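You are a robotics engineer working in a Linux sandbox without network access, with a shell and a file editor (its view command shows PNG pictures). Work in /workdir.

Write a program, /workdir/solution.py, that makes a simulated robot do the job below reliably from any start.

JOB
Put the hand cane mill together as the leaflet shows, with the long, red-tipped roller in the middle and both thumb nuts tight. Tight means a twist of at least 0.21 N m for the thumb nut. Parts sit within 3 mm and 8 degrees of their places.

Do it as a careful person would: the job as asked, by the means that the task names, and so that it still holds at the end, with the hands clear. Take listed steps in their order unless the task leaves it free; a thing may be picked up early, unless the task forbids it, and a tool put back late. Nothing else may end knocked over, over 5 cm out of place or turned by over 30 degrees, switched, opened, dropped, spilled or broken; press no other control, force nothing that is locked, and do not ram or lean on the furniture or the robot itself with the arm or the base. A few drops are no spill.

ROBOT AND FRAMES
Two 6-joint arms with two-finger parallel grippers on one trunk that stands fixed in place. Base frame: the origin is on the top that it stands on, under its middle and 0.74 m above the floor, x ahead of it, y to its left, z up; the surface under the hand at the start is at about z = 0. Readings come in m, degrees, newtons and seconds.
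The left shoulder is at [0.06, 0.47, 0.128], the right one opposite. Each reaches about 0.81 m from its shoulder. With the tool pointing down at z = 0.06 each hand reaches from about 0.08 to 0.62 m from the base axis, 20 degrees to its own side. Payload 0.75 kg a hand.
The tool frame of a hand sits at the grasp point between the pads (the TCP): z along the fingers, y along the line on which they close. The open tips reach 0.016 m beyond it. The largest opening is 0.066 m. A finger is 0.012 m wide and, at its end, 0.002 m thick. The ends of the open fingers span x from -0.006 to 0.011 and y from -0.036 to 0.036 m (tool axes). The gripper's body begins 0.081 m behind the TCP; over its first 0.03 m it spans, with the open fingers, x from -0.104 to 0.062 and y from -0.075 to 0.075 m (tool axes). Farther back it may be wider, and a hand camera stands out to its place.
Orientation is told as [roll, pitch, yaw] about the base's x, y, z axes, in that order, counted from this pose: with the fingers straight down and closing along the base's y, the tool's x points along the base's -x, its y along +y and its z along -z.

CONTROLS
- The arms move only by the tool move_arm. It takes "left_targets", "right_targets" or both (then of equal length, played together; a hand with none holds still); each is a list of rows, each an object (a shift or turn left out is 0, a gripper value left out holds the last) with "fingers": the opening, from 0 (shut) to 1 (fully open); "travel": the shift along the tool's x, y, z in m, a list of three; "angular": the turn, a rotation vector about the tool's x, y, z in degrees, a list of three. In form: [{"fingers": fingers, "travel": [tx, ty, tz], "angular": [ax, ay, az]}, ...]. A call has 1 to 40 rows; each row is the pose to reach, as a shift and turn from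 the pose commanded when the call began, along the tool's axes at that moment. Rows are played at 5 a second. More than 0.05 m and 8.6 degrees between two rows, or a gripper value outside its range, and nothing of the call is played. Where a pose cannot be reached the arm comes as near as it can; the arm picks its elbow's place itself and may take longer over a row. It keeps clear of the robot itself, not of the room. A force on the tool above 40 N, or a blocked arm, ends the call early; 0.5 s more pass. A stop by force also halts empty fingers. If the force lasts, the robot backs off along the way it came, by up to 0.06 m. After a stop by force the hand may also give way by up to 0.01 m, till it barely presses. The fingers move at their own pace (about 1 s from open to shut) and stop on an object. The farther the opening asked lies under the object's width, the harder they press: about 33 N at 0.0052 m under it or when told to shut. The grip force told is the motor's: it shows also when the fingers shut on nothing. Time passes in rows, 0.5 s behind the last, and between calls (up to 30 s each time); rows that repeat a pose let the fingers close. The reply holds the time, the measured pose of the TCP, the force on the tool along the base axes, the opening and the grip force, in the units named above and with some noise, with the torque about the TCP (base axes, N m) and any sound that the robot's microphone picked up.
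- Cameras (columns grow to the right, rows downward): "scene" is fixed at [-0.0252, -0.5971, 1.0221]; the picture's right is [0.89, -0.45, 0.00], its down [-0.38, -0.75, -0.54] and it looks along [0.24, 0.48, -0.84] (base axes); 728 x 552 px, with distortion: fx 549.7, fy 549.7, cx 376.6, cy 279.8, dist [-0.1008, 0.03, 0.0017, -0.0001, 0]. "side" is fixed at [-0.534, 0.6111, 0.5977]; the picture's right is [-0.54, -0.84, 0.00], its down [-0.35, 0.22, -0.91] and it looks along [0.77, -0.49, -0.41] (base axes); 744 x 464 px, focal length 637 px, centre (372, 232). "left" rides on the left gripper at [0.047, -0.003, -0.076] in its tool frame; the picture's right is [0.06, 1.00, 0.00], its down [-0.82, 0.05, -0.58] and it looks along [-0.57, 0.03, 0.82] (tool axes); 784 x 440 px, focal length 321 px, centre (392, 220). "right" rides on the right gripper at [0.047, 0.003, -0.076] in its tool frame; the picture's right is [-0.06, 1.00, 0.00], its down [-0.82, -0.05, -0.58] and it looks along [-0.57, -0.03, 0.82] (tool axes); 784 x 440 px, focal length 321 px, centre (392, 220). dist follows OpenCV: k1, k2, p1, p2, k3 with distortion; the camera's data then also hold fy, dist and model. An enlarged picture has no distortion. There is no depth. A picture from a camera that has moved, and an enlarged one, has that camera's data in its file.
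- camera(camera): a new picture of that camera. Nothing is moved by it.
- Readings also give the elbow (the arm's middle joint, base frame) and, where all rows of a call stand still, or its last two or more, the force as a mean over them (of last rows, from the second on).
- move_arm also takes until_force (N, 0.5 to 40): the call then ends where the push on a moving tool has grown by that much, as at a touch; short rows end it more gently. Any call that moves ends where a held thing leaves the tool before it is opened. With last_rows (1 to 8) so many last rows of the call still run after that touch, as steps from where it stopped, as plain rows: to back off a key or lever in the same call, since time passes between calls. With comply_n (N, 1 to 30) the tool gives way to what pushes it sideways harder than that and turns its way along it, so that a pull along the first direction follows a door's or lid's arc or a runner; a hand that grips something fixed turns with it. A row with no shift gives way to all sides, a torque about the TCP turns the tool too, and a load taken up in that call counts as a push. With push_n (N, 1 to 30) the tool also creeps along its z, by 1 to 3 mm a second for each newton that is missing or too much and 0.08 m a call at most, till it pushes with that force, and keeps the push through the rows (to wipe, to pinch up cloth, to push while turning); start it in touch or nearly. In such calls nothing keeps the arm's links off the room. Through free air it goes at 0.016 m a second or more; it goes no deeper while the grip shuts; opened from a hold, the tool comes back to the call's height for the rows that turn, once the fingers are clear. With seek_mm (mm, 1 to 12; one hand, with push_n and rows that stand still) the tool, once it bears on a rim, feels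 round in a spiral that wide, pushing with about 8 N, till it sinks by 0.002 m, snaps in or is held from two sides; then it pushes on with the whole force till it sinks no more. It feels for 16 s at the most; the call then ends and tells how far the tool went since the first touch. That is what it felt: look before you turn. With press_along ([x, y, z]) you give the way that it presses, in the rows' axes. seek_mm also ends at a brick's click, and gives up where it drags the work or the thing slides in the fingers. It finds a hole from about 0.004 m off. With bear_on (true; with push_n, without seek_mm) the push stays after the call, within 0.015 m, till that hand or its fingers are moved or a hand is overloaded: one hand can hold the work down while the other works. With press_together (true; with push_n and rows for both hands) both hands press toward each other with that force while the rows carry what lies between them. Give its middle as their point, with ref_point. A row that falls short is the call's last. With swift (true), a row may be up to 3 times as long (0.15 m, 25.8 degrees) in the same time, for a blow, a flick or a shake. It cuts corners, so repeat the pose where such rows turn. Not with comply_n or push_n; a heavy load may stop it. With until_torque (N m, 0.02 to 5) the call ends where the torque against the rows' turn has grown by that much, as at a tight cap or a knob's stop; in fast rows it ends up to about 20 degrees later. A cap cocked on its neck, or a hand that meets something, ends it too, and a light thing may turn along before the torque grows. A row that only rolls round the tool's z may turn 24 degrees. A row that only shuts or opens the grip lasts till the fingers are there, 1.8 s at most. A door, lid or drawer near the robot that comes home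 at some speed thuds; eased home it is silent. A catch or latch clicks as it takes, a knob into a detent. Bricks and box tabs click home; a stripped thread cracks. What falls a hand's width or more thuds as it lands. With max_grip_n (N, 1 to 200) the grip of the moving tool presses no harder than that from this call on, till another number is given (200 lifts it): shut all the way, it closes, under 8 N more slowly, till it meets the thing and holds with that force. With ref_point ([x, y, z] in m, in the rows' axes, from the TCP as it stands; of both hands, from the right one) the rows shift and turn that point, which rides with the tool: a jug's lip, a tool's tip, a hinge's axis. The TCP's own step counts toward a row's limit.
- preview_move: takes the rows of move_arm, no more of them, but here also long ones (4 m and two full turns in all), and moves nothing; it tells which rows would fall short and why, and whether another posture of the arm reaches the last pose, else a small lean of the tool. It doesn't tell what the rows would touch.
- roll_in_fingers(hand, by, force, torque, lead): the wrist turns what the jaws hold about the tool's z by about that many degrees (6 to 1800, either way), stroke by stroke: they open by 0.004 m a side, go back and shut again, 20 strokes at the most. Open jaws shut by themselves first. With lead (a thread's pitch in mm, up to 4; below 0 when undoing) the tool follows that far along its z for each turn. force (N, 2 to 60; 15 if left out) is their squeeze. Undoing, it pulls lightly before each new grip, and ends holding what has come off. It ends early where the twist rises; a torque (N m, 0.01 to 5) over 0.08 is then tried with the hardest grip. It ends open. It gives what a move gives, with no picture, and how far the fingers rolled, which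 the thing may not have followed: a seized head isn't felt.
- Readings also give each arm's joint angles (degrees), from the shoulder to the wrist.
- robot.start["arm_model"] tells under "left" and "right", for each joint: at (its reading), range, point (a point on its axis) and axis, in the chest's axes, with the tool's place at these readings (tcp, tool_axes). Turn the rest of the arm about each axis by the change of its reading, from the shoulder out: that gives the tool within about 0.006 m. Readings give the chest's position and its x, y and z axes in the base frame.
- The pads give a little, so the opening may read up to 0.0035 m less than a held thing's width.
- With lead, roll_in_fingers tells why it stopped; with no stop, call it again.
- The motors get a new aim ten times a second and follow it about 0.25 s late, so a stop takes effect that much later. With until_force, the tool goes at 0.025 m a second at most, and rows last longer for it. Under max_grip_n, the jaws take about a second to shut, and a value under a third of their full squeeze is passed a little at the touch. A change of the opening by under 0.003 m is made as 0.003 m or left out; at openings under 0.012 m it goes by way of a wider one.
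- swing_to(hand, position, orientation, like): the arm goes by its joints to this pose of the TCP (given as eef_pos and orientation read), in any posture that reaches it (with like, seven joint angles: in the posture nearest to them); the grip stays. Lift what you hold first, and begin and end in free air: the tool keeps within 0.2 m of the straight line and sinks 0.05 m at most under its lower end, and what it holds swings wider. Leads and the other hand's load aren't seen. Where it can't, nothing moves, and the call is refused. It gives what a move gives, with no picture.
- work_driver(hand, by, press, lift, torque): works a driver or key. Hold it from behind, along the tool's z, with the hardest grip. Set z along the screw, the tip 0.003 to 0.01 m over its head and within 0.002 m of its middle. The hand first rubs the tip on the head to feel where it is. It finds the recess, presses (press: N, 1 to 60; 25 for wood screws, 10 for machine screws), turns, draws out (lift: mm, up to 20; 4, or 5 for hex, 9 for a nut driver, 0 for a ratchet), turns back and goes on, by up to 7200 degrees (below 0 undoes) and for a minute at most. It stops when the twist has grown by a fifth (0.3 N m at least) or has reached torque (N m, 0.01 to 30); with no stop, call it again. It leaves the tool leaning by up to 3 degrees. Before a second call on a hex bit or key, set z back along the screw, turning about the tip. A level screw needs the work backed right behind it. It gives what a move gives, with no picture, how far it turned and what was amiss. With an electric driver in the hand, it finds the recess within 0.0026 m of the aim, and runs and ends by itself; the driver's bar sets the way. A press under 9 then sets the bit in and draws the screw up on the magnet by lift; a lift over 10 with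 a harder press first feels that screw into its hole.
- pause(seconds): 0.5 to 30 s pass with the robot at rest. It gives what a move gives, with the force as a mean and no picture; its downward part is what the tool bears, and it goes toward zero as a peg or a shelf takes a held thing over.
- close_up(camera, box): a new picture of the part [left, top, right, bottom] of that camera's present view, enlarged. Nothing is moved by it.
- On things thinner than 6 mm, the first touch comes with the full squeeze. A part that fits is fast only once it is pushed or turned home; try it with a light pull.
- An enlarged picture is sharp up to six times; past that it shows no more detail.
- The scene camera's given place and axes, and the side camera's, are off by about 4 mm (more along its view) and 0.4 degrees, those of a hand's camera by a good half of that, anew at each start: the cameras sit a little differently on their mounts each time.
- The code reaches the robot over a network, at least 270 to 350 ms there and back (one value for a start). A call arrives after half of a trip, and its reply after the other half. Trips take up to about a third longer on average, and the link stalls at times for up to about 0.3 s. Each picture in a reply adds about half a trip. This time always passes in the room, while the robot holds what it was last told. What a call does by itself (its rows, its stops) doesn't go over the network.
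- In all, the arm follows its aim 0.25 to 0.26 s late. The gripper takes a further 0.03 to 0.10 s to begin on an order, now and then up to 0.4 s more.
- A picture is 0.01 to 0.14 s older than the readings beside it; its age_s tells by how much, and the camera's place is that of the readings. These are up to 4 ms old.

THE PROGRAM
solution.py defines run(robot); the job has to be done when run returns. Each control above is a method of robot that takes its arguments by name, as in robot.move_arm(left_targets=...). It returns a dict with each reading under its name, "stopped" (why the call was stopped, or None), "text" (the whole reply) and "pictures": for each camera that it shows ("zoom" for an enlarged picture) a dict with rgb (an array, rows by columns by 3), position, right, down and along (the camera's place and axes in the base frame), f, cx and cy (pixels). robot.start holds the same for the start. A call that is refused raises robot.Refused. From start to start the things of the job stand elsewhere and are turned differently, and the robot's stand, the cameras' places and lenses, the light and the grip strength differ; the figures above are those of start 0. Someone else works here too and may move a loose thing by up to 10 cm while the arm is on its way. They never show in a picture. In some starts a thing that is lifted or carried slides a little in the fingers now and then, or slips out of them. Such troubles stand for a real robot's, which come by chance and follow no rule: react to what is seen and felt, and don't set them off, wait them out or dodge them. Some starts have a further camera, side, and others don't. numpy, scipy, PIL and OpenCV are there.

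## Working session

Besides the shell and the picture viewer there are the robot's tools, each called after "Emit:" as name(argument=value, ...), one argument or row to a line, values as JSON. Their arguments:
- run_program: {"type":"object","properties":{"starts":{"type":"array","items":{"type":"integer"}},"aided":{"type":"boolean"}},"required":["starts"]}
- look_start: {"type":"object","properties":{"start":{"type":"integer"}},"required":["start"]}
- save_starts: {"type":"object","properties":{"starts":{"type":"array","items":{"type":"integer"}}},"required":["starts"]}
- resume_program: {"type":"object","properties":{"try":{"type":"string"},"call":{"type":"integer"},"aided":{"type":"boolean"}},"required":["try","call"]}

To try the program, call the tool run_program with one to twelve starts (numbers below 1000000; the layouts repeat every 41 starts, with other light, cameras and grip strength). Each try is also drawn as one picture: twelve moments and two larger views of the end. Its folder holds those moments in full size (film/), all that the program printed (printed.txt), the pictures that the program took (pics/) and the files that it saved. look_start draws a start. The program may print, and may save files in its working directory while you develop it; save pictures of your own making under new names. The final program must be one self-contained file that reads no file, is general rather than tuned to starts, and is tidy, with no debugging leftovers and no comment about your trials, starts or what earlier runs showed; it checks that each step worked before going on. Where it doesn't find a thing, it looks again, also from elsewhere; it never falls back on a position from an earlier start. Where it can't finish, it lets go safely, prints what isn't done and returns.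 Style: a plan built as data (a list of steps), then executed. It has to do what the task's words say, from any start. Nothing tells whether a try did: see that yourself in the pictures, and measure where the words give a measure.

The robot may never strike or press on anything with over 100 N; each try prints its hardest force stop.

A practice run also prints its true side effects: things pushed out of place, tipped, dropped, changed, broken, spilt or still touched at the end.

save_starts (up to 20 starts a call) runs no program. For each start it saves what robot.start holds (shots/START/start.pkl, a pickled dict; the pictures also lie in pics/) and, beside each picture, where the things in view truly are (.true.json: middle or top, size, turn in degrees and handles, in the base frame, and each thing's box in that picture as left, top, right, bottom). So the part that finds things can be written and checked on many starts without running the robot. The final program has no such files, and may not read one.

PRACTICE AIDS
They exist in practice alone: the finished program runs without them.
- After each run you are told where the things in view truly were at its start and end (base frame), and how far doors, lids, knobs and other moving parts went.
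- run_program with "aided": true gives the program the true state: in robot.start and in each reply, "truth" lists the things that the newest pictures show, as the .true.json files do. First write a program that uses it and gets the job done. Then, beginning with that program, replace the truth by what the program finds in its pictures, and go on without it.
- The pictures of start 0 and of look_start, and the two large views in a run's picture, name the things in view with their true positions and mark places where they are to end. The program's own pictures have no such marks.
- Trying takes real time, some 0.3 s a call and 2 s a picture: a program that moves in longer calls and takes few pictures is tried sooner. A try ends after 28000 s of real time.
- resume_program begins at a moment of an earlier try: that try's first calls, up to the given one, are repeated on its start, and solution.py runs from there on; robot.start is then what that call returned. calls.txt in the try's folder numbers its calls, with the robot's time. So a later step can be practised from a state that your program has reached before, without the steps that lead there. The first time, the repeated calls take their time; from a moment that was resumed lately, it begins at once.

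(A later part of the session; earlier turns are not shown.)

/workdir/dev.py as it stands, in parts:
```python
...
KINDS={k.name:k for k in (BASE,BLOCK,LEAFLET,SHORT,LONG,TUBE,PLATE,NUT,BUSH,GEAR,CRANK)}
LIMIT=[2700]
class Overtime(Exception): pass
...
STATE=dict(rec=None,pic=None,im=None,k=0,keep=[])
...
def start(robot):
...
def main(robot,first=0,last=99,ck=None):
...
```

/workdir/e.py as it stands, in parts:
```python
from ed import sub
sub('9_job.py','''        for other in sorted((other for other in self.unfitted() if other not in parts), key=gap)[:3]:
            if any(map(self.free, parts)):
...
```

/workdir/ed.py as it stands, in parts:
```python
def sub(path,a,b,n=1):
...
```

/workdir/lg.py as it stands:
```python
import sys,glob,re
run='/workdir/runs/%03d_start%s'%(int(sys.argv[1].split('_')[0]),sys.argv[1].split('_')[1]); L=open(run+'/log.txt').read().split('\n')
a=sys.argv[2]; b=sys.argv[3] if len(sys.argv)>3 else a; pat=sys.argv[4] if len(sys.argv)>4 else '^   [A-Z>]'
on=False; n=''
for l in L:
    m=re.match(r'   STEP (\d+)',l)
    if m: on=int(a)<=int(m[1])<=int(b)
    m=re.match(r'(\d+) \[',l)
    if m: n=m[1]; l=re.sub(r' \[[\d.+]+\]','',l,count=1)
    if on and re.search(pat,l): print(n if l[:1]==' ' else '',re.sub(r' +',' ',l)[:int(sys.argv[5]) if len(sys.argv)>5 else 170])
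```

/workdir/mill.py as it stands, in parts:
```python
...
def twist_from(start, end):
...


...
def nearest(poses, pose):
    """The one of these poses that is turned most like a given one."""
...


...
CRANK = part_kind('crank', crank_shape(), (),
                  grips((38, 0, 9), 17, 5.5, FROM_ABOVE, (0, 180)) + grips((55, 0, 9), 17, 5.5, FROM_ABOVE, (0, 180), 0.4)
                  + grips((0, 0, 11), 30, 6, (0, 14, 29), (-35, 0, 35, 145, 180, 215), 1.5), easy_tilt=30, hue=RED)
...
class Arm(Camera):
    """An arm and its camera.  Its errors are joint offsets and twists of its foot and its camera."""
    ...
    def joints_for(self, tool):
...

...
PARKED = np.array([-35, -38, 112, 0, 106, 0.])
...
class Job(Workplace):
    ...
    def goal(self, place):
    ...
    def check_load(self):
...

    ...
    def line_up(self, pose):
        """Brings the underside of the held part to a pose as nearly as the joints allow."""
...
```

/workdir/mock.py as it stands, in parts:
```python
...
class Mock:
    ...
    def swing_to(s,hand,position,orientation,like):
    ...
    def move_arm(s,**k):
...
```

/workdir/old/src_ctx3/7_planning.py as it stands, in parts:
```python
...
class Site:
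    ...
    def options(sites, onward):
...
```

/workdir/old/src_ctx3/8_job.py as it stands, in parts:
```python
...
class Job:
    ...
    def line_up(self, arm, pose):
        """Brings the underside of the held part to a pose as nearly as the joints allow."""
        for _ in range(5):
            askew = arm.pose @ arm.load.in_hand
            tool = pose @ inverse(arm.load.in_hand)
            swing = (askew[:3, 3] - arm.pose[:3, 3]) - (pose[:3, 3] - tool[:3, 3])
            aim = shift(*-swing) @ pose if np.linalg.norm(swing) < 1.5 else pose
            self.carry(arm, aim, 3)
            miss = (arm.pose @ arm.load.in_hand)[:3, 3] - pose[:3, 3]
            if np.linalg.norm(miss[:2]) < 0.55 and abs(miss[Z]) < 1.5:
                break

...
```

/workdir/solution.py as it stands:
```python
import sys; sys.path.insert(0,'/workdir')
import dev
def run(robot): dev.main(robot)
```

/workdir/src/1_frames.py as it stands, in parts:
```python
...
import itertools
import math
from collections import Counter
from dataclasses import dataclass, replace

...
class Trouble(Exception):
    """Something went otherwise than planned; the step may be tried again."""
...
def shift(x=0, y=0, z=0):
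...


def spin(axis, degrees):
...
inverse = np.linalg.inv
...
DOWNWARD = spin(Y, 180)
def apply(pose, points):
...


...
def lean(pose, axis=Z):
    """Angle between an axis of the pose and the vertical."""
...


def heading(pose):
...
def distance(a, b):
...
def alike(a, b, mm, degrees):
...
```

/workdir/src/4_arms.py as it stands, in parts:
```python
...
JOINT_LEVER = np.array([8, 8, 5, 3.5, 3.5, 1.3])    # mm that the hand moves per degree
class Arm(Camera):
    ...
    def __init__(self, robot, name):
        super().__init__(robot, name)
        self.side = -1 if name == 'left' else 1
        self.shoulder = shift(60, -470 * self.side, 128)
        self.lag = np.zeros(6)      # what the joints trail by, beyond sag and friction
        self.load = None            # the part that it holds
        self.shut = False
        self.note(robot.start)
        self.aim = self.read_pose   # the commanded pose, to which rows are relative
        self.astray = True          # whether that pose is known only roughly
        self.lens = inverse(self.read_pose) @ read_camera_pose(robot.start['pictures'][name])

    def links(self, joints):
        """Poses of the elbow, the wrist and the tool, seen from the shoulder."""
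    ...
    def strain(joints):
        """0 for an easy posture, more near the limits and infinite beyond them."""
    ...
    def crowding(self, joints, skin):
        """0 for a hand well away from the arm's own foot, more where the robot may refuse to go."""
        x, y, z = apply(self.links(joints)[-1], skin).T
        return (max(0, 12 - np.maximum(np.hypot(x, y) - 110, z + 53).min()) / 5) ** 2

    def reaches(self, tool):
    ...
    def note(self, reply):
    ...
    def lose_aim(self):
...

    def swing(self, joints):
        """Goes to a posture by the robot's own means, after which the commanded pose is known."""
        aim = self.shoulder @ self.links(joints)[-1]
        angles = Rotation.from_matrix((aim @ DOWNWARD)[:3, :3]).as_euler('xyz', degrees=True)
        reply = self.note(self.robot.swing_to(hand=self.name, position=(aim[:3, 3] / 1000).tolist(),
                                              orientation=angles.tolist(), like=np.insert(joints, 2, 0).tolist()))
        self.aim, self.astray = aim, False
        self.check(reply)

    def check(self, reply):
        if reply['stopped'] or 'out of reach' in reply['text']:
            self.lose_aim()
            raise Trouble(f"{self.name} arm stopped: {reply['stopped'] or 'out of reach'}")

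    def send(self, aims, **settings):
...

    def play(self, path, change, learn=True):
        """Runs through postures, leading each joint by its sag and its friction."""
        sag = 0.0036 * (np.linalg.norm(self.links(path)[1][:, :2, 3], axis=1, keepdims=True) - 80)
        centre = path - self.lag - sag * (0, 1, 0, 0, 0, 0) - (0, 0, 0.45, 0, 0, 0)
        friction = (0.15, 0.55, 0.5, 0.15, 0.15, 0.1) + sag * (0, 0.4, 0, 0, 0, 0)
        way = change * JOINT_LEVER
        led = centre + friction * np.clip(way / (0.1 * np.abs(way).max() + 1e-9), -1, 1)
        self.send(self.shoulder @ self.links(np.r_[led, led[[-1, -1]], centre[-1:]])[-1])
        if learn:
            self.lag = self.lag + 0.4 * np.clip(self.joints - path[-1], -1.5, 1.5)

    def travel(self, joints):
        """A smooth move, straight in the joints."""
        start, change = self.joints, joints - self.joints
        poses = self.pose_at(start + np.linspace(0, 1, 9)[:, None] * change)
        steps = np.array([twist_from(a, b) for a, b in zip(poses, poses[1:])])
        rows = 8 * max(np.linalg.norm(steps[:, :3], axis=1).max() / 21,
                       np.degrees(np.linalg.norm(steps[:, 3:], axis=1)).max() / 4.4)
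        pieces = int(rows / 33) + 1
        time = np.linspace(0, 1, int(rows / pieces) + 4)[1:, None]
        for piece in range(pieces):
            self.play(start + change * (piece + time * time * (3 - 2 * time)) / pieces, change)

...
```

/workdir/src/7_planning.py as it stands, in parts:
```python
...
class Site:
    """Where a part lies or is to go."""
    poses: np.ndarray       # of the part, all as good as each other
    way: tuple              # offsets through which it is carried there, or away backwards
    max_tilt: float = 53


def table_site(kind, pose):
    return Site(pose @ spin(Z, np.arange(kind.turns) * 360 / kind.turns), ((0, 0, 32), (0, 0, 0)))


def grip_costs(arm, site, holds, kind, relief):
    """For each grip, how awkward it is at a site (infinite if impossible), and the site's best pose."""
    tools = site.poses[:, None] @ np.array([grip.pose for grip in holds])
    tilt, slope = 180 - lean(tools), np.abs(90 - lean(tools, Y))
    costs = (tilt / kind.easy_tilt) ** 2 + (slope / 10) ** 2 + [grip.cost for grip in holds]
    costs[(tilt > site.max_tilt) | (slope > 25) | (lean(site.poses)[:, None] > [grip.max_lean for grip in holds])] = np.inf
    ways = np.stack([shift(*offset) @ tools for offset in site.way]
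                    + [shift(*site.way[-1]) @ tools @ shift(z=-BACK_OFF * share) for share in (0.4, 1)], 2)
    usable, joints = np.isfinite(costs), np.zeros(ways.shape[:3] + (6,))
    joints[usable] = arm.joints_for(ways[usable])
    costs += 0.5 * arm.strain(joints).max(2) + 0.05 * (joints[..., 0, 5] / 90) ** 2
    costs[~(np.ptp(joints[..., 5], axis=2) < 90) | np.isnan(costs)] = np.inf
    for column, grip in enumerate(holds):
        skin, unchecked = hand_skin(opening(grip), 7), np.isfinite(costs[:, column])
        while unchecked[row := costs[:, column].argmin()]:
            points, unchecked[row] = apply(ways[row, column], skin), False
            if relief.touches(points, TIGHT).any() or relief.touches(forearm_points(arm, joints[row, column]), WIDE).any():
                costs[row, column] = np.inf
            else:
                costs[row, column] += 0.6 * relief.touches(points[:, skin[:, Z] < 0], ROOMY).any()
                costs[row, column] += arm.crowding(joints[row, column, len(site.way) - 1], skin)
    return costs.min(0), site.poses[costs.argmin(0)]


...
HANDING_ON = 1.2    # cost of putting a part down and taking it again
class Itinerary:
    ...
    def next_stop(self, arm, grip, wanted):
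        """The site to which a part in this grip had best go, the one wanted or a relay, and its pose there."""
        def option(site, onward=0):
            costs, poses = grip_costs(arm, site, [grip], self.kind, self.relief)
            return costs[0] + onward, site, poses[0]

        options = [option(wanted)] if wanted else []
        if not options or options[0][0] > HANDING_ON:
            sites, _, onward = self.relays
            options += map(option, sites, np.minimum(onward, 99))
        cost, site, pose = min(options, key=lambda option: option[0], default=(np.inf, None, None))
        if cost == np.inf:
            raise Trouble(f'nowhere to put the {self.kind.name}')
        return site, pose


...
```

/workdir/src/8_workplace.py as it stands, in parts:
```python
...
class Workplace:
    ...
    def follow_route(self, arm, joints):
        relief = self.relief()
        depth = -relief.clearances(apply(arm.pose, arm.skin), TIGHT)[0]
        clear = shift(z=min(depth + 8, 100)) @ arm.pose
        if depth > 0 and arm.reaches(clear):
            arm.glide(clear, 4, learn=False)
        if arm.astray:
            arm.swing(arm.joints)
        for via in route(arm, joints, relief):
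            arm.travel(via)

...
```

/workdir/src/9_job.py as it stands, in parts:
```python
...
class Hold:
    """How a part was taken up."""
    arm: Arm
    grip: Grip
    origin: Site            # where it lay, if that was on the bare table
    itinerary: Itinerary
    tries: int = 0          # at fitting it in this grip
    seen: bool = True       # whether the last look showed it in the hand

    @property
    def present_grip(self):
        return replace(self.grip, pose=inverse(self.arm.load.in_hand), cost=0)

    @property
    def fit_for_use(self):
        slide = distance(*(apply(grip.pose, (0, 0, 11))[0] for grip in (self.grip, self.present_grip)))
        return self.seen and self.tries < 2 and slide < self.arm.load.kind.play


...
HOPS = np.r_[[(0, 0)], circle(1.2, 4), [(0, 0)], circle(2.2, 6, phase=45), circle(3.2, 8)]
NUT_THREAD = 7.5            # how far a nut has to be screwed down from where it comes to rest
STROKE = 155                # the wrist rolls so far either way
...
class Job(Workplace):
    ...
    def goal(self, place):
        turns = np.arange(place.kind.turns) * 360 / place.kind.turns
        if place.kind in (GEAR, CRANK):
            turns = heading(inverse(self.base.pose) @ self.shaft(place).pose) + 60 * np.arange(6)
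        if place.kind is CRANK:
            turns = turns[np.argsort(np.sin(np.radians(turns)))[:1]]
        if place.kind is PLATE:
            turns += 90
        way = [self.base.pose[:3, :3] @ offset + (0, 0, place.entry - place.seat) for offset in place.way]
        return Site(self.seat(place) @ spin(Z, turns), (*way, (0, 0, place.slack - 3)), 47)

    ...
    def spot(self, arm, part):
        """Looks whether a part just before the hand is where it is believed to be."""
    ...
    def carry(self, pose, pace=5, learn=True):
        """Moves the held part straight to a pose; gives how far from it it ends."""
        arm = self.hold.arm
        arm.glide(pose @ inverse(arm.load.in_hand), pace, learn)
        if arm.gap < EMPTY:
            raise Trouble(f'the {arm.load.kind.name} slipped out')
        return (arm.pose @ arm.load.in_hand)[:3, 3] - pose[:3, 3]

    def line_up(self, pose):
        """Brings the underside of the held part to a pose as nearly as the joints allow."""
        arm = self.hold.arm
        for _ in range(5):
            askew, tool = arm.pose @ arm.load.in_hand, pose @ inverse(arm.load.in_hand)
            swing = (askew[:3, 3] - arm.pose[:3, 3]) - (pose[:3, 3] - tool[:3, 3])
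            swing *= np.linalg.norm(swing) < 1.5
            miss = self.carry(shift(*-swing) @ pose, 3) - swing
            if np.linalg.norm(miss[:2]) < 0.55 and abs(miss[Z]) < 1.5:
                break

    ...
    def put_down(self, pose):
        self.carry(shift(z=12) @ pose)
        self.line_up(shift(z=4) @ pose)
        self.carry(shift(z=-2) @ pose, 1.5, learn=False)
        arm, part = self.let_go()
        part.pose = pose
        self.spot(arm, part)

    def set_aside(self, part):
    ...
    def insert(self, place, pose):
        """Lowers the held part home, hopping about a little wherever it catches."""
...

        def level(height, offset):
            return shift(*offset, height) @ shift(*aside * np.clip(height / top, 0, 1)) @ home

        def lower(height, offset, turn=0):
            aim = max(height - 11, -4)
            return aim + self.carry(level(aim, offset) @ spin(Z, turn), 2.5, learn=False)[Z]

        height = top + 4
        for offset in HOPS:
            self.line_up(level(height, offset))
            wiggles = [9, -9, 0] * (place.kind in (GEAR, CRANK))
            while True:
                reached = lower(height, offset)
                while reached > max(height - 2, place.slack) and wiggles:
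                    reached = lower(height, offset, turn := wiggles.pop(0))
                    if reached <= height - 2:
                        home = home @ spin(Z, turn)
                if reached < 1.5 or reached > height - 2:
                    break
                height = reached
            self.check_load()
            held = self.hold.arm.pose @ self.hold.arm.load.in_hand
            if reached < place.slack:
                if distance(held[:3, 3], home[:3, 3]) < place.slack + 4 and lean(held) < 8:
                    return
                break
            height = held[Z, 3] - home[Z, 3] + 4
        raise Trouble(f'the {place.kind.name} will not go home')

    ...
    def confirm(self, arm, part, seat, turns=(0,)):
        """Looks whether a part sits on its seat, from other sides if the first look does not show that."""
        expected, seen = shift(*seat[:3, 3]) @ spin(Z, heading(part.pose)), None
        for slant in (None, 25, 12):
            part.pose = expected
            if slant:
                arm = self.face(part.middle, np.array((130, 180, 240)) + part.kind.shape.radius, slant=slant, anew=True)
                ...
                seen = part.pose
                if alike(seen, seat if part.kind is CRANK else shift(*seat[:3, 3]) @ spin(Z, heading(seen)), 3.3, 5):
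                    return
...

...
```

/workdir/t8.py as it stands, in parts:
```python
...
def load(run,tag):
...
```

```bash
cd /workdir && for s in 0 5 7 15 9 1 21; do echo == $s; python3 lg.py 37_$s 19 19 '^(\d+ move_arm|   (CHOOSE|>|CARRY|LOAD|SEATED|crank))' 130 | grep -B4 -A7 -E 'CARRY \[[0-9. -]+ 150\. ?\]' | grep -vE 'CARRY \[[0-9. -]+ 14[0-9]' | cut -c1-110 | head -12; done
```

```text
== 0
736  crank: sup 0.74 sur 1.3 len 676 d [ 0.33 1.54 -1.54 -3.02 0.55 0.1 ]
736  LOAD True [-1.17 -0.16 -1.4 0.41 -4.83 0.13] gap 17.1
 737 move_arm t=1937.1 r [296.1 -82. 170.4] [-0.6 2.4 86.9] gap 17.1 grip 32.9 F [-2.9, -3.0, -4.2] 
737  CARRY [300.5 -50.4 150. ] miss [-0.1 0. 1.3]
 738 move_arm t=1938.6 r [296.1 -81.9 170.6] [-0.6 2.4 86.9] gap 35.1 grip 0.0 F [-3.3, -3.8, -3.4] 
 739 move_arm t=1941.8 r [296.8 -77.6 227.7] [-0.7 2.1 86.7] gap 35.1 grip 0.0 F [6.2, 10.2, 6.7] 
740  crank: sup 0.69 sur 3.1 len 661 d [ 0.02 0.15 -3.64 0.73 -2.9 5.66]
 741 move_arm t=1946.2 r [257. -83.7 303.9] [-19. -2.8 63.7] gap 35.1 grip 0.1 F [4.9, 11.7, 8.3] 
 742 move_arm t=1947.8 r [257. -83.8 303.8] [-19. -2.8 63.7] gap 66.0 grip 0.0 F [3.1, 10.2, 6.9] 
743  crank: sup 0.79 sur 2.3 len 598 d [-0.44 0.54 -0.48 0.3 -4.33 5.85]
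 744 move_arm t=1952.1 r [ 298.4 -101.5 312.5] [-0.2 -2.1 81.8] gap 66.0 grip 0.0 F [4.8, 8.2, 8.3] 
--
== 5
788  crank: sup 0.61 sur 1.3 len 1075 d [ 0.19 1.27 -1.51 3.15 -0.17 0.26]
788  LOAD True [-1.44 0.04 1.38 0.6 -3.17 0.3 ] gap 17.2
 789 move_arm t=2040.9 l [297.2 10.3 172.4] [ 0.4 -18.8 -86.9] gap 17.2 grip 30.9 F [-1.2, 1.8, -5.1] 
789  CARRY [299.4 50.1 150. ] miss [-0.7 -0.1 -0.2]
 790 move_arm t=2042.5 l [297.7 10.4 172.8] [ 0.6 -18.8 -87. ] gap 35.2 grip 0.0 F [-2.1, 4.1, -5.6] 
 791 move_arm t=2045.6 l [298. 26.6 228.4] [ 0.8 -19.3 -86.9] gap 35.2 grip 0.0 F [2.9, -5.0, 1.1] 
792  crank: sup 0.57 sur 1.0 len 839 d [ 0.23 0.17 -0.9 0.52 0.2 -0.25]
792  SEATED [0.2 0.5 0.7] 1/-89
== 7
850  crank: sup 0.66 sur 0.5 len 1083 d [-0.22 -0. -0.32 0.82 -0.36 -0.39]
850  LOAD True [ 0.63 -0.12 -1.92 0.69 -0.12 -0.37] gap 17.4
 851 move_arm t=2200.5 r [301.3 5.4 170.7] [ -1.6 14.8 -88.4] gap 17.4 grip 31.3 F [5.6, 7.4, 1.0] 
851  CARRY [299.1 50.4 150. ] miss [ 0.2 -0.4 -0.6]
 852 move_arm t=2202.2 r [301.3 5.5 170.9] [ -1.5 14.8 -88.3] gap 35.4 grip 0.1 F [3.5, 5.5, 0.5] 
 853 move_arm t=2205.3 r [299.8 -7.4 226.7] [ -1.3 15. -87.7] gap 35.4 grip 0.1 F [1.9, 4.5, 1.9] 
854  crank: sup 0.53 sur 1.9 len 809 d [-0.11 -0.15 0.25 0.9 1.09 -6.46]
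 855 move_arm t=2210.3 r [264.7 -34.1 296.1] [ 18.2 1.5 -46.9] gap 35.4 grip 0.1 F [1.5, 2.4, 1.6] 
 856 move_arm t=2211.9 r [265. -34.2 296.3] [ 18.3 1.3 -46.9] gap 66.0 grip 0.0 F [2.0, 2.8, 1.7] 
857  crank: sup 0.71 sur 2.4 len 606 d [ 0.68 -0.43 0.5 3.83 3.89 -3.88]
 858 move_arm t=2217.2 r [288.4 -42.3 300.5] [ -1.7 20.4 -98.7] gap 66.0 grip 0.0 F [2.3, 4.1, 1.4] 
== 15
== 9
945  crank: sup 0.64 sur 0.3 len 908 d [-0.05 0.13 -0.27 0.96 0.14 -0.02]
945  LOAD True [-1.08 1.39 -3.21 -0.52 -0.71 0.12] gap 17.2
 946 move_arm t=2355.7 l [305. 109.2 167.2] [ 2.8 8.9 -91.6] gap 17.2 grip 32.9 F [-2.2, 3.5, -4.4] ['stops so
 947 move_arm t=2357.1 l [304.7 109.5 167.7] [ 2.7 9. -91.7] gap 35.1 grip 0.0 F [-4.5, 7.4, -6.7] ['stops so 
 948 move_arm t=2360.1 l [304.6 102.6 224.8] [ 2.8 8.7 -91. ] gap 35.1 grip 0.2 F [0.5, 0.9, -1.9] ['stops so 
949  crank: sup 0.52 sur 3.4 len 794 d [ 1.26 0.85 -0.34 1.86 3.3 -9.06]
 950 move_arm t=2363.8 l [272. 97.9 310.3] [ 18.5 1.6 -87.3] gap 35.1 grip 0.1 F [0.8, -3.6, 0.2] ['stops so f
 951 move_arm t=2365.5 l [272.3 98.6 310.3] [ 18.5 1.8 -87.3] gap 65.9 grip 0.1 F [2.4, -6.8, 5.0] ['stops so 
952  crank: sup 0.75 sur 4.0 len 535 d [ 1.37 1.4 0.19 5.63 4.13 -7.69]
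 953 move_arm t=2371.8 l [303.2 126.6 306. ] [ 12.8 3.7 -168.2] gap 65.9 grip 0.0 F [1.0, 0.5, -2.0] ['stops s
--
973  crank: sup 0.55 sur 0.4 len 1012 d [-0.1 0.06 -0.32 0.83 -0.11 -0.14]
== 1
874  CARRY [300.1 -51.3 151. ] miss [-0.2 0.1 -1.2]
875  crank: sup 0.72 sur 0.2 len 548 d [ 0.07 0.08 0.18 -0.27 -0.05 -0.11]
875  LOAD True [-0.92 0.08 -0.93 -0.16 -0.12 -0.21] gap 17.4
 876 move_arm t=2182.1 r [306.8 -88.2 168. ] [-3.6 3.9 88.3] gap 17.4 grip 21.4 F [0.7, 2.1, -1.6] 
876  CARRY [300.1 -51.3 150. ] miss [ 0.3 -0.4 -0.5]
 877 move_arm t=2183.5 r [306.6 -88.4 168.2] [-3.6 4. 88.6] gap 35.5 grip 0.1 F [-0.3, -0.3, -2.4] 
 878 move_arm t=2186.5 r [305.5 -88.3 225.4] [-3.7 3.9 87.7] gap 35.5 grip 0.0 F [2.9, 4.6, 2.1] 
879  crank: sup 0.56 sur 1.3 len 636 d [-0.6 -0.22 -0.86 -0.22 -1.37 1.4 ]
879  SEATED [ 0.5 -0.6 0.6] 0/-92
== 21
901  crank: sup 0.68 sur 1.1 len 710 d [ 0.18 1.03 -1.73 -2.55 0.15 -0.17]
901  LOAD True [ -3.02 0.43 -0.57 -0.07 -11.17 -0.14] gap 17.4
 902 move_arm t=2327.2 r [ 303. -181.6 170. ] [-2.8 11.3 88.1] gap 17.4 grip 22.2 F [1.7, 2.0, 1.7] ['stops so
902  CARRY [ 297.6 -151.2 150. ] miss [ 0.8 -0.1 0.3]
 903 move_arm t=2328.8 r [ 302.6 -181.3 169.8] [-2.6 11.1 88. ] gap 35.4 grip 0.1 F [1.2, 2.7, 2.1] ['stops so
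 904 move_arm t=2331.9 r [ 302.7 -171.1 223.5] [-2.7 11.2 87.5] gap 35.4 grip 0.1 F [1.6, 1.4, -0.8] ['stops s
905  crank: sup 0.60 sur 0.9 len 649 d [-0.59 0.4 -0.41 0.13 0.4 -0.61]
905  SEATED [0.5 0.1 0.5] 0/-89
```

```bash
cd /workdir && for s in 0 7 9 15; do echo == $s; python3 lg.py 37_$s 19 19 '^(\d+ move_arm|   (CHOOSE|>|CARRY|LOAD|SEATED))' 130 | awk '/CARRY/{c=$0; next} {print $0 " " substr(c,index(c,"[")); c=""}' | sed -E 's/move_arm t=[0-9.]+ //; s/grip [0-9.]+ F \[[^]]*\]//; s/\[.stops.*//' | awk '/LOAD/{n++} n>=3' | cut -c1-110 | head -24; done
```

```text
== 0
728  LOAD True [-0.72 -0.22 -1.23 0.06 -1.79 0.36] gap 17.1 
 729 r [286.5 -82. 191.9] [ 0.1 0. 72.3] gap 17.1   
 730 r [287.4 -80.2 196.8] [-0.1 -0.6 72.3] gap 17.1   [300.8 -50.4 174.5] miss [-0.3 -1.1 -2.6]
 731 r [286.3 -81.7 193.8] [ 0.1 -0.1 72.3] gap 17.1   [300.9 -50.3 174.7] miss [0.7 0.8 2.5]
 732 r [286.8 -81. 195.2] [ 0. -0.4 72.3] gap 17.1   [300.8 -50.5 174.3] miss [-0.4 -0.7 -0.4]
 733 r [286.5 -81.4 183.8] [ 0.1 -0.3 72.3] gap 17.1   [300.9 -50.3 174.6] miss [0. 0. 0.8]
 734 r [286.2 -81.3 173.7] [ 0.3 -0.4 72.2] gap 17.1   [300.7 -50.4 163.5] miss [-0.2 -0.4 0.5]
 735 r [286.3 -81.6 168.1] [ 0.3 -0.5 72.2] gap 17.1   [300.6 -50.4 153. ] miss [-0.3 -0.2 1. ]
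736  LOAD True [-1.17 -0.16 -1.4 0.41 -4.83 0.13] gap 17.1 [300.5 -50.4 145. ] miss [-0.2 -0.5 3.4]
 737 r [296.1 -82. 170.4] [-0.6 2.4 86.9] gap 17.1   
 738 r [296.1 -81.9 170.6] [-0.6 2.4 86.9] gap 35.1   [300.5 -50.4 150. ] miss [-0.1 0. 1.3]
 739 r [296.8 -77.6 227.7] [-0.7 2.1 86.7] gap 35.1   
 741 r [257. -83.7 303.9] [-19. -2.8 63.7] gap 35.1   
 742 r [257. -83.8 303.8] [-19. -2.8 63.7] gap 66.0   
 744 r [ 298.4 -101.5 312.5] [-0.2 -2.1 81.8] gap 66.0   
745  > Trying to fit the crank: the crank does not sit as it should 
 747 r [297.3 -32.1 209.1] [-0.2 -1.9 91.1] gap 66.0   
748  CHOOSE crank [301. -51. 150.] 1/-97 right angle 0 w 17 tilt 1 
 749 r [293.1 -83.2 225. ] [ 0.3 -2.5 80.3] gap 66.0   
 750 r [292.9 -83.5 225.2] [ 0.4 -2.4 80.3] gap 35.1   
 752 r [292.3 -83.8 192.8] [ 0.5 -2.5 80.2] gap 35.1   
 753 r [292.7 -84.8 176.3] [ 0.2 -2.4 80.2] gap 35.1   
 754 r [291.5 -84. 171.9] [ 0.2 -2.5 80.2] gap 35.1   
 755 r [291.8 -83.5 171.8] [ 0.1 -2.7 80.2] gap 17.4   
== 7
841  LOAD True [ 0.8 -0.04 -2.26 0.27 0.74 -0.15] gap 17.4 
 842 r [321.9 10.8 193.4] [ -1.1 16.9 -57.8] gap 17.4   
 843 r [322.2 10.9 198.8] [ -0.6 17.1 -57.4] gap 17.4   [299.3 50.7 175. ] miss [-0.3 -0.4 -3.9]
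 844 r [322.9 10.6 195. ] [ -0.6 16.8 -57.3] gap 17.4   [299.3 50.5 174.7] miss [-0. -0. 2.1]
 845 r [323.1 11.1 196.6] [ -0.4 16.9 -57.4] gap 17.4   [299.3 50.4 174.5] miss [ 0.6 -0.4 -1.8]
 846 r [322.2 10.3 194.8] [ -0.7 16.8 -57.5] gap 17.4   [299.4 50.6 174.7] miss [ 0.9 0.1 -0.3]
 847 r [322.2 10.5 186.1] [ -0.4 17. -57.4] gap 17.4   [299.2 50.5 174.6] miss [ 0.1 -0.7 -2.1]
 848 r [321.8 10.5 174.9] [ -0.7 16.9 -57.7] gap 17.4   [299.3 50.5 163.5] miss [ 0. -0.6 0.4]
 849 r [322.6 11.5 170.9] [ -0.3 17.3 -57.6] gap 17.4   [299.1 50.4 152.9] miss [-0.2 -0.7 -0.3]
850  LOAD True [ 0.63 -0.12 -1.92 0.69 -0.12 -0.37] gap 17.4 [299.1 50.4 145. ] miss [0.6 0.4 3.9]
 851 r [301.3 5.4 170.7] [ -1.6 14.8 -88.4] gap 17.4   
 852 r [301.3 5.5 170.9] [ -1.5 14.8 -88.3] gap 35.4   [299.1 50.4 150. ] miss [ 0.2 -0.4 -0.6]
 853 r [299.8 -7.4 226.7] [ -1.3 15. -87.7] gap 35.4   
 855 r [264.7 -34.1 296.1] [ 18.2 1.5 -46.9] gap 35.4   
 856 r [265. -34.2 296.3] [ 18.3 1.3 -46.9] gap 66.0   
 858 r [288.4 -42.3 300.5] [ -1.7 20.4 -98.7] gap 66.0   
859  > Trying to fit the crank: the crank does not sit as it should 
 861 r [304.9 9.8 194.2] [ -0.7 31.8 -77.7] gap 66.0   
862  CHOOSE crank [299. 50. 150.] 2/-83 left angle 7 w 17 tilt 5 
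 863 r [276.7 -30.3 268.7] [ -0.3 31.8 -77.1] gap 66.0   
 864 r [ 367. -374.2 296.2] [ 14.6 6.3 -52.7] gap 66.0   
 865 r [ 183.6 -555.1 284.7] [ 0.2 -0.3 -35.1] gap 66.0   
 866 l [390.1 387.9 305.6] [ -2.6 -3.4 -24.8] gap 66.0   
 867 l [304. 15.6 222.6] [ -3.9 -8. -84.3] gap 66.0   
== 9
914  LOAD True [ 1.05 -0.15 0.21 -0.17 0.9 -0.31] gap 17.2 
 915 r [ 244.8 -102.1 32.6] [ 1.4 2.5 86.7] gap 17.2  
 916 r [ 243.9 -103. 27.2] [ 1.2 2.5 86.9] gap 17.2  
 917 r [ 244.4 -101.2 27.5] [ 1.2 2.2 86.8] gap 17.2  
 918 r [ 244.5 -102.3 25.9] [ 1.1 2.2 86.8] gap 17.2  
 919 r [ 244.2 -102.2 22.2] [ 1. 2.4 87. ] gap 17.2  
 920 r [ 244.2 -101.7 22.2] [ 1.1 2.3 86.9] gap 35.1  
 921 r [ 244.2 -100.3 77.2] [ 0.9 2.1 86.9] gap 35.1  
922  CHOOSE crank [ 241. -140. 0.] 0/90 left angle 7 w 17 tilt 7 
 923 r [ 221.5 -146.5 203.3] [ 0.8 1.9 86.8] gap 35.1  
 924 r [ 183.3 -556. 283.5] [ -0.4 0.1 -35. ] gap 35.1  
 925 l [401.8 357.2 301.6] [-2.8 -1.5 61.9] gap 65.9  
 926 l [227.1 -44.8 197.3] [-3.7 5. 88.9] gap 65.9  
 927 l [241.9 -93.1 71.8] [-3.7 5.1 88.2] gap 65.9  
 928 l [241.7 -92.6 72.6] [-3.7 5. 88.1] gap 35.1  
 930 l [241.2 -96.7 39.9] [-3.6 4.9 87.8] gap 35.1  
 931 l [ 241.4 -100.1 23.1] [-3.7 5.1 87.4] gap 35.1  
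 932 l [240.5 -99.7 13.3] [-3.7 4.8 87.4] gap 35.1  
 933 l [ 240.1 -100.2 13.7] [-3.9 4.8 87.4] gap 17.2  
934  LOAD True [-0.83 1.27 -2.9 -0.55 -0.3 0.16] gap 17.2 
 935 l [241. -99.9 42.7] [-3.8 4.7 87.7] gap 17.2  
936  LOAD True [-0.85 1.28 -3.31 -0.56 0.44 0.15] gap 17.2 
 937 l [227.7 -53.7 164.4] [-3.8 4.7 88.1] gap 17.2  
 938 l [286.6 27.2 186.3] [ 2. -2.7 13.4] gap 17.2  
== 15
745  LOAD True [-2.15 0.09 -1.54 0.02 0.36 -0.35] gap 17.1 
 746 r [286.9 -30.9 191.8] [ 0.6 -2.4 78.6] gap 17.1   
 747 r [286.2 -30.5 194.8] [ 0.5 -2.5 78.5] gap 17.1   [293.1 -2.4 174. ] miss [ 0.7 -1. -3.8]
 748 r [286.2 -30.4 194.9] [ 0.5 -2.6 78.8] gap 17.1   [293.2 -2.1 174.8] miss [ 0. -0.9 -1.5]
 749 r [287.3 -28.8 197.6] [ 0.3 -3.1 78.8] gap 17.1   [293.1 -2.1 174.7] miss [-0.1 -0.7 -1.3]
 750 r [286.9 -30.3 194.5] [ 0.3 -2.6 78.7] gap 17.1   [293.3 -2.2 174.7] miss [0.9 1.1 1.7]
 751 r [286.3 -30.2 182.8] [ 0.5 -2.4 78.7] gap 17.1   [293.2 -2.3 174.3] miss [ 0.7 -0.4 -1.3]
 752 r [286. -30.3 171.2] [ 0.4 -2.6 78.7] gap 17.1   [293.2 -2.2 163.6] miss [-0. -0.6 -2.4]
753  LOAD True [-2.13 0.14 -1.35 0.17 0.06 -0.39] gap 17.1 [293.2 -2.1 150.2] miss [-0.2 -0.8 -0.5]
 754 r [296.3 -30.3 174.4] [-0.4 -2.4 94.1] gap 17.1   
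 755 r [296.4 -30.1 174. ] [-0.4 -2.5 94.1] gap 35.3   [293.1 -2.1 150.1] miss [0.3 0.6 2.7]
 756 r [296.8 -30.6 232.1] [-0.7 -2.7 94.2] gap 35.3   
 758 r [263.4 -56.7 313.3] [-15. -1. 101.3] gap 35.3   
 759 r [263.9 -56.7 313.4] [-15.2 -1. 101.2] gap 66.1   
 761 r [295.5 -80.9 315.7] [-17.2 1.2 170.7] gap 66.1   
762  > Trying to fit the crank: the crank does not sit as it should 
 764 r [281.8 -7.6 218.7] [ -17.4 1.2 -179. ] gap 66.1   
765  CHOOSE crank [293. -2. 152.] 1/-97 right angle 7 w 17 tilt 8 
 766 r [282.2 -6.3 256.7] [ -17.7 1.4 -179. ] gap 66.1   
 767 r [291.5 -44. 228.2] [ -0.3 -10.3 87.5] gap 66.1   
 768 r [291.6 -43.8 228.6] [ -0.4 -10.3 87.5] gap 35.0   
 770 r [289.7 -38. 198.2] [ -0.2 -10.4 86.5] gap 35.0   
 771 r [290.8 -35.6 179.2] [ -0.1 -10.4 86.3] gap 35.0   
 772 r [290.5 -34.8 177.1] [ -0.3 -10.6 86.6] gap 35.0   
```

```bash
cd /workdir && cp -r src src_bak_ctx7 && cat ed.py && grep -n "swing(" src/*.py && cat > p1.py <<'EOF'
from ed import sub
sub('1_frames.py','import math\n','import math\nimport re\n')
sub('4_arms.py','''        self.shut = False
        self.note(robot.start)''','''        self.shut = False
        self.berth = 12             # the room that the hand likes to leave the arm's own foot
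        self.note(robot.start)''')
sub('4_arms.py','''        return (max(0, 12 - np.maximum(np.hypot(x, y) - 110, z + 53).min()) / 5) ** 2
''','''        beyond = np.array([np.hypot(x, y) - 116, z + 48])
        room = np.hypot(*np.maximum(beyond, 0)) + np.minimum(beyond.max(0), 0)
        return (max(0, self.berth - room.min()) / 3) ** 2
''')
sub('4_arms.py','''    def swing(self, joints):
        """Goes to a posture by the robot's own means, after which the commanded pose is known."""
        aim = self.shoulder @ self.links(joints)[-1]
        angles = Rotation.from_matrix((aim @ DOWNWARD)[:3, :3]).as_euler('xyz', degrees=True)
        reply = self.note(self.robot.swing_to(hand=self.name, position=(aim[:3, 3] / 1000).tolist(),
                                              orientation=angles.tolist(), like=np.insert(joints, 2, 0).tolist()))
        self.aim, self.astray = aim, False
        self.check(reply)

    def check(self, reply):
        if reply['stopped'] or 'out of reach' in reply['text']:
            self.lose_aim()
            raise Trouble(f"{self.name} arm stopped: {reply['stopped'] or 'out of reach'}")
''','''    def regain_aim(self):
        """Commands the present posture outright, where the robot accepts that."""
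        joints = self.holding(self.joints)[0]
        aim = self.shoulder @ self.links(joints)[-1]
        angles = Rotation.from_matrix((aim @ DOWNWARD)[:3, :3]).as_euler('xyz', degrees=True)
        with contextlib.suppress(self.robot.Refused):
            reply = self.note(self.robot.swing_to(hand=self.name, position=(aim[:3, 3] / 1000).tolist(),
                                                  orientation=angles.tolist(), like=np.insert(joints, 2, 0).tolist()))
            self.aim, self.astray = aim, False
            self.check(reply)

    def check(self, reply):
        """Raises trouble if a move was stopped or fell far short."""
        if reply['stopped'] or 'out of reach' in reply['text']:
            self.lose_aim()
            self.berth += 3 * ("robot's body" in reply['text'])
            shortfall = max(map(float, re.findall(r'short by (\\d+\\.\\d+) m', reply['text'])), default=np.inf)
            if reply['stopped'] or shortfall > 0.007:
                raise Trouble(f"{self.name} arm stopped: {reply['stopped'] or 'out of reach'}")
''')
sub('4_arms.py','''    def play(self, path, change, learn=True):
        """Runs through postures, leading each joint by its sag and its friction."""
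        sag = 0.0036 * (np.linalg.norm(self.links(path)[1][:, :2, 3], axis=1, keepdims=True) - 80)
        centre = path - self.lag - sag * (0, 1, 0, 0, 0, 0) - (0, 0, 0.45, 0, 0, 0)
        friction = (0.15, 0.55, 0.5, 0.15, 0.15, 0.1) + sag * (0, 0.4, 0, 0, 0, 0)
        way = change * JOINT_LEVER
        led = centre + friction * np.clip(way / (0.1 * np.abs(way).max() + 1e-9), -1, 1)
''','''    def holding(self, joints):
        """The commands that hold postures against the sag, and the play that friction leaves round them."""
        sag = 0.0036 * (np.linalg.norm(self.links(joints)[1][..., :2, 3], axis=-1, keepdims=True) - 80)
        return (joints - self.lag - sag * (0, 1, 0, 0, 0, 0) - (0, 0, 0.45, 0, 0, 0),
                (0.15, 0.55, 0.5, 0.15, 0.15, 0.1) + sag * (0, 0.4, 0, 0, 0, 0))

    def play(self, path, change, learn=True):
        """Runs through postures, leading each joint by its sag and its friction."""
        centre, friction = self.holding(path)
        way = change * JOINT_LEVER
        led = centre + friction * np.clip(way / (0.1 * np.abs(way).max(-1, keepdims=True) + 1e-9), -1, 1)
''')
sub('4_arms.py','''        """A smooth move, straight in the joints."""
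''','''        """A smooth move, straight in the joints; slow with a straight elbow, where friction reads as a great force."""
''')
sub('4_arms.py','''        pieces = int(rows / 33) + 1
''','''        rows = (rows + 3) * np.interp(min(start[2], joints[2]), (48, 66), (2.2, 1)) - 3
        pieces = int(rows / 33) + 1
''')
sub('8_workplace.py','arm.swing(arm.joints)','arm.regain_aim()')

sub('7_planning.py','''    max_tilt: float = 53

''','''    max_tilt: float = 53

    @property
    def track(self):
        """The way, with more points where it runs sideways."""
        legs = [np.linspace(a, b, int(distance(a[:2], b[:2]) / 12) + 1, endpoint=False) for a, b in zip(self.way, self.way[1:])]
        return np.concatenate([*legs, self.way[-1:]])

''')
sub('7_planning.py','''    ways = np.stack([shift(*offset) @ tools for offset in site.way]
''','''    ways = np.stack([shift(*offset) @ tools for offset in site.track]
''')
sub('7_planning.py','''arm.crowding(joints[row, column, len(site.way) - 1], skin)''','''arm.crowding(joints[row, column, -3], skin)''')
sub('7_planning.py','''    costs += 0.5 * arm.strain(joints).max(2) + 0.05 * (joints[..., 0, 5] / 90) ** 2
''','''    costs += (0.5 * arm.strain(joints).max(2) + 0.05 * (joints[..., 0, 5] / 90) ** 2
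              + (np.maximum(60 - joints[..., 2].min(2), 0) / 14) ** 2)
''')
sub('7_planning.py','''        options = [option(wanted)] if wanted else []
        if not options or options[0][0] > HANDING_ON:
            sites, _, onward = self.relays
            options += map(option, sites, np.minimum(onward, 99))
        cost, site, pose = min(options, key=lambda option: option[0], default=(np.inf, None, None))
        if cost == np.inf:
            raise Trouble(f'nowhere to put the {self.kind.name}')
        return site, pose
''','''        best = option(wanted) if wanted else (np.inf,)
        for bearable, drop in ((HANDING_ON, 0), (1e9, 6), (1e9, 12)):
            if best[0] > bearable:
                sites, _, onward = self.relays
                sites = [replace(site, poses=shift(z=drop) @ site.poses) for site in sites]
                best = min([best, *map(option, sites, np.minimum(onward, 99))], key=lambda option: option[0])
        if best[0] == np.inf:
            raise Trouble(f'nowhere to put the {self.kind.name}')
        return best[1:]
''')
sub('7_planning.py','''        """The site to which a part in this grip had best go, the one wanted or a relay, and its pose there."""
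''','''        """The site to which a part in this grip had best go, the one wanted or a relay, and its pose there.

        A part that has slid far up the fingers is let go a little above the table.
        """
''')
sub('9_job.py','''        part.pose = pose
        self.spot(arm, part)
''','''        part.pose = shift(z=-apply(pose, part.kind.shape.corners)[:, Z].min()) @ pose
        self.spot(arm, part)
''')
sub('9_job.py','''        if place.kind is CRANK:
            self.carry(shift(z=1) @ seat, learn=False)
''','''        if place.kind is CRANK:
            for past in (math.copysign(HEX_PLAY, heading(inverse(self.hold.pose) @ seat)), 0):
                self.carry(shift(z=1) @ seat @ spin(Z, past), learn=False)
''')
sub('9_job.py','''    @property
    def present_grip(self):''','''    @property
    def pose(self):
        """Of the part."""
        return self.arm.pose @ self.arm.load.in_hand

    @property
    def present_grip(self):''')
sub('9_job.py','''NUT_THREAD = 7.5 ''','''HEX_PLAY = 6.5              # the crank turns so far before its shaft follows
NUT_THREAD = 7.5 ''')
sub('9_job.py','''        return (arm.pose @ arm.load.in_hand)[:3, 3] - pose[:3, 3]''','''        return self.hold.pose[:3, 3] - pose[:3, 3]''')
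sub('9_job.py','''            askew, tool = arm.pose @ arm.load.in_hand, pose @ inverse(arm.load.in_hand)
            swing = (askew[:3, 3] - arm.pose[:3, 3])''','''            tool = pose @ inverse(arm.load.in_hand)
            swing = (self.hold.pose[:3, 3] - arm.pose[:3, 3])''')
sub('9_job.py','''        height = top + 4
        for offset in HOPS:''','''        height, grip = top + 4, self.hold.present_grip
        for offset in HOPS:''')
sub('9_job.py','''            held = self.hold.arm.pose @ self.hold.arm.load.in_hand
            if reached < place.slack:
                if distance(held[:3, 3], home[:3, 3]) < place.slack + 4 and lean(held) < 8:
                    return
                break
            height = held[Z, 3] - home[Z, 3] + 4
''','''            *miss, height = self.hold.pose[:3, 3] - home[:3, 3]
            if height < place.slack + 2.5 and np.hypot(*miss) < 6 and lean(self.hold.pose) < 8:
                return
            if reached < place.slack or not alike(grip.pose, self.hold.present_grip.pose, 7, 18):
                break
            height += 4
''')
sub('9_job.py','''spin(Z, heading(seen)), 3.3, 5):''','''spin(Z, heading(seen)), 3.3, 6):''')
EOF
python3 p1.py && python3 build.py && sed -n 1,60p dry.py
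```

```text
def sub(path,a,b,n=1):
    path='/workdir/src/'+path if '/' not in path else path
    s=open(path).read(); assert s.count(a)>=1,(path,a); assert n==0 or s.count(a)==1,('many',path,a); open(path,'w').write(s.replace(a,b))
src/4_arms.py:145:    def swing(self, joints):
src/8_workplace.py:45:            arm.swing(arm.joints)
import sys,time
from mock import *
import mill as m
B={}
for ks,b in (((0,1,3,8,17,19,23),(300,-50)),((2,9),(300,150)),((4,10,18,21,25),(300,-150)),((5,7,11,14,24,27),(300,50)),((6,15,28,29),(300,0)),((12,26),(250,0)),((13,),(200,-50)),((16,),(200,-150)),((20,),(250,-50)),((22,),(250,-100))):
    for k in ks: B[k]=b
import json; LF={**json.load(open('/workdir/tmp/l1.json')),**json.load(open('/workdir/tmp/l2.json'))}
class R: support=.7; sound=True
m.World.observe=lambda *a,**k:R; m.World.learn=lambda *a,**k:None; m.World.measure_load=lambda *a:True
m.Camera.picture=lambda *a:None; m.Workplace.close_up=lambda *a:None
LOG=[]
_c=Job.choose
def choose(s,*p):
    r=_c(s,*p); s.robot.width=r[2].width; LOG.append(f"{'' if p[1] else '*'+r[0].kind.name[-4:]}{r[1].name[0]}{180-lean(r[2].pose):.0f}"); return r
Job.choose=choose
Mock.pause=lambda s,seconds:s.reply()
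def roll(s,gap,deg,**k):
    s.send([s.aim@spin(Z,a) for a in np.linspace(0,deg,int(abs(deg)/8)+2)[1:]][:20]) if abs(deg)<20 else None
    return None if 'until_torque' in k else .5 if gap==0 else 0
Arm.roll=roll
def dry(n,verbose=False,mirror=False):
    st,th=shots(n); rb=Mock(st); job=Job(rb,PLAN); rb.width=20
    m.print=lambda *a,**k:LOG.append('['+str(a[0])[10:]+']')
    if n==21: th=th+[dict(name='thumb nut',centre=[.2,-.45,.009],yaw=0,tilt=0)]
    seed_truth(job,th,B[n]); t0=time.time(); out=[]; m.ATTEMPTS=2
    l=LF[str(n)]; job.world.of_kind(LEAFLET)[0].pose=shift(l[0],l[1])@spin(Z,l[2]); job.inventory=Counter(t.kind for t in job.world.things)
    for a in job.arms: a.swing(PARKED)
    for step in PLAN[2:]:
        LOG.clear(); ok=job.attempt(step); out.append('>'.join(LOG))
        if not ok:
            out.append('FAILED'); k=step.place.kind; P=job.loose(k); it=Itinerary(k,job.goal(step.place),job.arms,job.relief(),all(p.upright for p in P))
            for p in P: c=it.costs(table_site(k,p.pose))[0]; out.append(f"\n   at {p.pose[:3,3]} {heading(p.pose):.0f} start {c.min(1)} direct {it.direct.min(1)} relays {len(it.relays[0])} {np.isfinite(it.relays[2]).sum()}")
            break
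    print(n,B[n],len(th),' '.join(filter(None,out)),'t',round(rb.t),'calls',rb.calls,'cpu',round(time.time()-t0),flush=True)
    return job
if __name__=='__main__':
    for n in sys.argv[1:]: dry(int(n))
```

```bash
cd /workdir && python3 - <<'EOF'
s=open('dry.py').read()
s=s.replace("for a in job.arms: a.swing(PARKED)","for a in job.arms: a.joints=PARKED; a.regain_aim()")
open('dry.py','w').write(s)
s=open('dev.py').read()
s=s.replace("LIMIT=[2700]","LIMIT=[3000]; Arm.berth=12")
open('dev.py','w').write(s)
EOF
grep CHECKPOINT runs/037_start9/log.txt | sed -n 6,8p; grep CHECKPOINT runs/037_start4/log.txt | head -5; cat > exp_plate.py <<'EOF'
import dev
from dev import *
import mill as m
def stir(arm,pose_of,h0,h1,amp,yaw,rate):
    n=int((h0-h1)/rate); t=np.arange(n+1)
    poses=np.array([pose_of(h0-rate*i,amp*np.sin(2*np.pi*i/9)*(i<n-1),amp*np.sin(2*np.pi*i/6)*(i<n-1),yaw*np.sin(2*np.pi*i/7)*(i<n-1)) for i in t])
    path=arm.joints_for(poses@inverse(arm.load.in_hand)); arm.play(path[1:],np.diff(path,axis=0),False)
def insert(self,place,pose):
    L=dev.STATE['rec'].log; arm=self.hold.arm
    for offset in self.goal(place).way[1:-2]: self.carry(shift(*offset)@pose)
    self.check_load(); home=nearest(self.goal(place).poses,pose)
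    at=lambda h,x=0,y=0,a=0: shift(x,y,h)@home@spin(Z,a)
    self.line_up(at(34)); self.carry(at(23),2.5,False); self.carry(at(15),2.5,False)
    res=[]
    for off in [(0,0,0),(1.5,0,0),(0,-1.5,0),(0,0,1.2),(-1.5,1,0),(0,1,-1.2),(1,-1,-.7)]:
        o=np.array(off,float); row=[]
        for how in ('plain','stir','stir2','seek'):
            self.carry(at(15,*o),3,False); self.carry(at(14,*o),3,False)
            if how=='plain': self.carry(at(2,*o),2.5,False)
            elif how=='stir': stir(arm,lambda h,x,y,a:at(h,o[0]+x,o[1]+y,o[2]+a),13,3,2,1.5,.36)
            elif how=='stir2': stir(arm,lambda h,x,y,a:at(h,o[0]+x,o[1]+y,o[2]+a),13,3,3.5,3,.36)
            else:
                self.carry(at(9,*o),2.5,False)
                if self.hold.pose[2,3]-home[2,3]>8.6:
                    r=arm.note(self.robot.move_arm(**{arm.name+'_targets':[{}]*3},push_n=6,seek_mm=3)); arm.lose_aim(); z=self.hold.pose[2,3]; arm.regain_aim()
            z=self.hold.pose[2,3]-home[2,3]; row.append(round(z,1))
            self.carry(at(15,*o),3,False); self.check_load()
        L('TRIAL',off,row); print(off,*row,round(np.degrees(twist_from(self.hold.grip.pose,self.hold.present_grip.pose)[4]),1))
    raise dev.Overtime()
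Job.insert=insert
def run(robot): dev.main(robot,8,9,'/workdir/runs/037_start9/ck_7.pkl')
EOF
cp exp_plate.py solution.py; (timeout 500 python3 dry.py 4 13 12 9 2 6 2>&1 | cut -c1-260)
```

```text
   CHECKPOINT 6 call 342
   CHECKPOINT 7 call 376
   CHECKPOINT 8 call 489
   CHECKPOINT 1 call 134
   CHECKPOINT 2 call 134
   CHECKPOINT 3 call 169
   CHECKPOINT 4 call 197
   CHECKPOINT 5 call 259
4 (300, -150) 16 l7>r7 l7>r7 l29>r7 r14 l7>r0 r0 r0 r37 r7 l0>r0 l0>r0 r0 r0 r0 r0 t 1441 calls 475 cpu 18
13 (200, -50) 16 *gearr21 l21 l14 l45>r7 l0 l7>r0 r0 l7 r0 l0>r0 l7 l14>r0 r0 r7 r0 r29>r0 t 1394 calls 471 cpu 23
12 (250, 0) 16 l7 l0 l14 l0 l7>r7 r7 r7>l7 r29 l7 l0 l14 r7 r14 r29 r7 t 1183 calls 396 cpu 14
9 (300, 150) 16 l0 l45>l0 l75>l45>l0 l0 l7 l0 l14 r7>l0 l0 l0 l14 l7 r0>l7 r7>l7 r0>l7 t 1450 calls 486 cpu 31
2 (300, 150) 16 l45 l0 l0 l0 l7 l0 l0 r29 l0 l0 l90>l45 l0 r0>l7 l21 r0>l7 t 1231 calls 419 cpu 26
6 (300, 0) 16 l39 l7 l51>r7 l0 l0>r7 r14 l0 r0 l14 l14 l135>l45 r14 r7>l7 r0 r7 t 1444 calls 456 cpu 26
```

Emit:
resume_program(
  try="037_start9",
  call=376,
)

```text
start 9: the program crashed; ended at 953 s after 0 calls; force stops 2, the hardest at 51 N; side effects: none; picture: runs/038_start9/film.png
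truly, at the start (base frame, m): bronze bush middle [0.061, 0.282, 0.009], turned -62.0 degrees; short roller middle [0.324, 0.57, 0.024], turned 78.0 degrees; gear middle [0.211, -0.051, 0.011], turned 165.0 degrees; bronze bush middle [0.244, 0.524, 0.009], turned 104.0 degrees; long roller middle [0.162, 0.156, 0.075], turned 22.0 degrees; gear middle [0.112, -0.268, 0.011], turned -61.0 degrees; bronze bush middle [0.228, 0.457, 0.009], turned -80.0 degrees; short roller middle [0.476, 0.759, 0.024], turned -13.0 degrees; gear middle [0.234, -0.273, 0.011], turned 94.0 degrees; spacer tube middle [0.416, 0.417, 0.062], turned -102.0 degrees; spacer tube middle [0.405, 0.368, 0.062], turned -102.0 degrees; bridge plate middle [0.445, 0.182, 0.006], turned -96.0 degrees; crank middle [0.422, -0.172, 0.037], turned -54.0 degrees; thumb nut middle [0.421, -0.014, 0.009], turned 46.0 degrees; thumb nut middle [0.307, -0.105, 0.009], turned 127.0 degrees; draining block middle [0.435, 0.505, 0.02], turned -102.0 degrees
truly, at the end (base frame, m): bronze bush middle [0.061, 0.282, 0.009], turned -62.0 degrees; short roller middle [0.3, 0.199, 0.084], turned 75.0 degrees; gear middle [0.211, -0.051, 0.011], turned 165.0 degrees; bronze bush middle [0.244, 0.524, 0.009], turned 104.0 degrees; long roller middle [0.3, 0.15, 0.095], turned 0.0 degrees; gear middle [0.112, -0.268, 0.011], turned -61.0 degrees; bronze bush middle [0.228, 0.457, 0.009], turned -80.0 degrees; short roller middle [0.3, 0.101, 0.084], turned -164.0 degrees; gear middle [0.234, -0.273, 0.011], turned 94.0 degrees; spacer tube middle [0.3, 0.255, 0.07], turned -157.0 degrees; spacer tube middle [0.3, 0.044, 0.07], turned -153.0 degrees; bridge plate middle [0.445, 0.182, 0.006], turned -96.0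 degrees; crank middle [0.422, -0.172, 0.037], turned -54.0 degrees; thumb nut middle [0.421, -0.014, 0.009], turned 46.0 degrees; thumb nut middle [0.307, -0.105, 0.009], turned 127.0 degrees; leaflet middle [0.648, 0.231, 0.133], turned -91.0 degrees
Traceback (most recent call last):
  File "solution.py", line 1, in <module>
    import dev
ModuleNotFoundError: No module named 'dev'
```

```bash
cd /workdir && cat wrapper.py; (echo "import sys; sys.path.insert(0,'/workdir')"; cat exp_plate.py) > solution.py
```

```text
import sys; sys.path.insert(0,'/workdir')
import dev
def run(robot): dev.main(robot)
```

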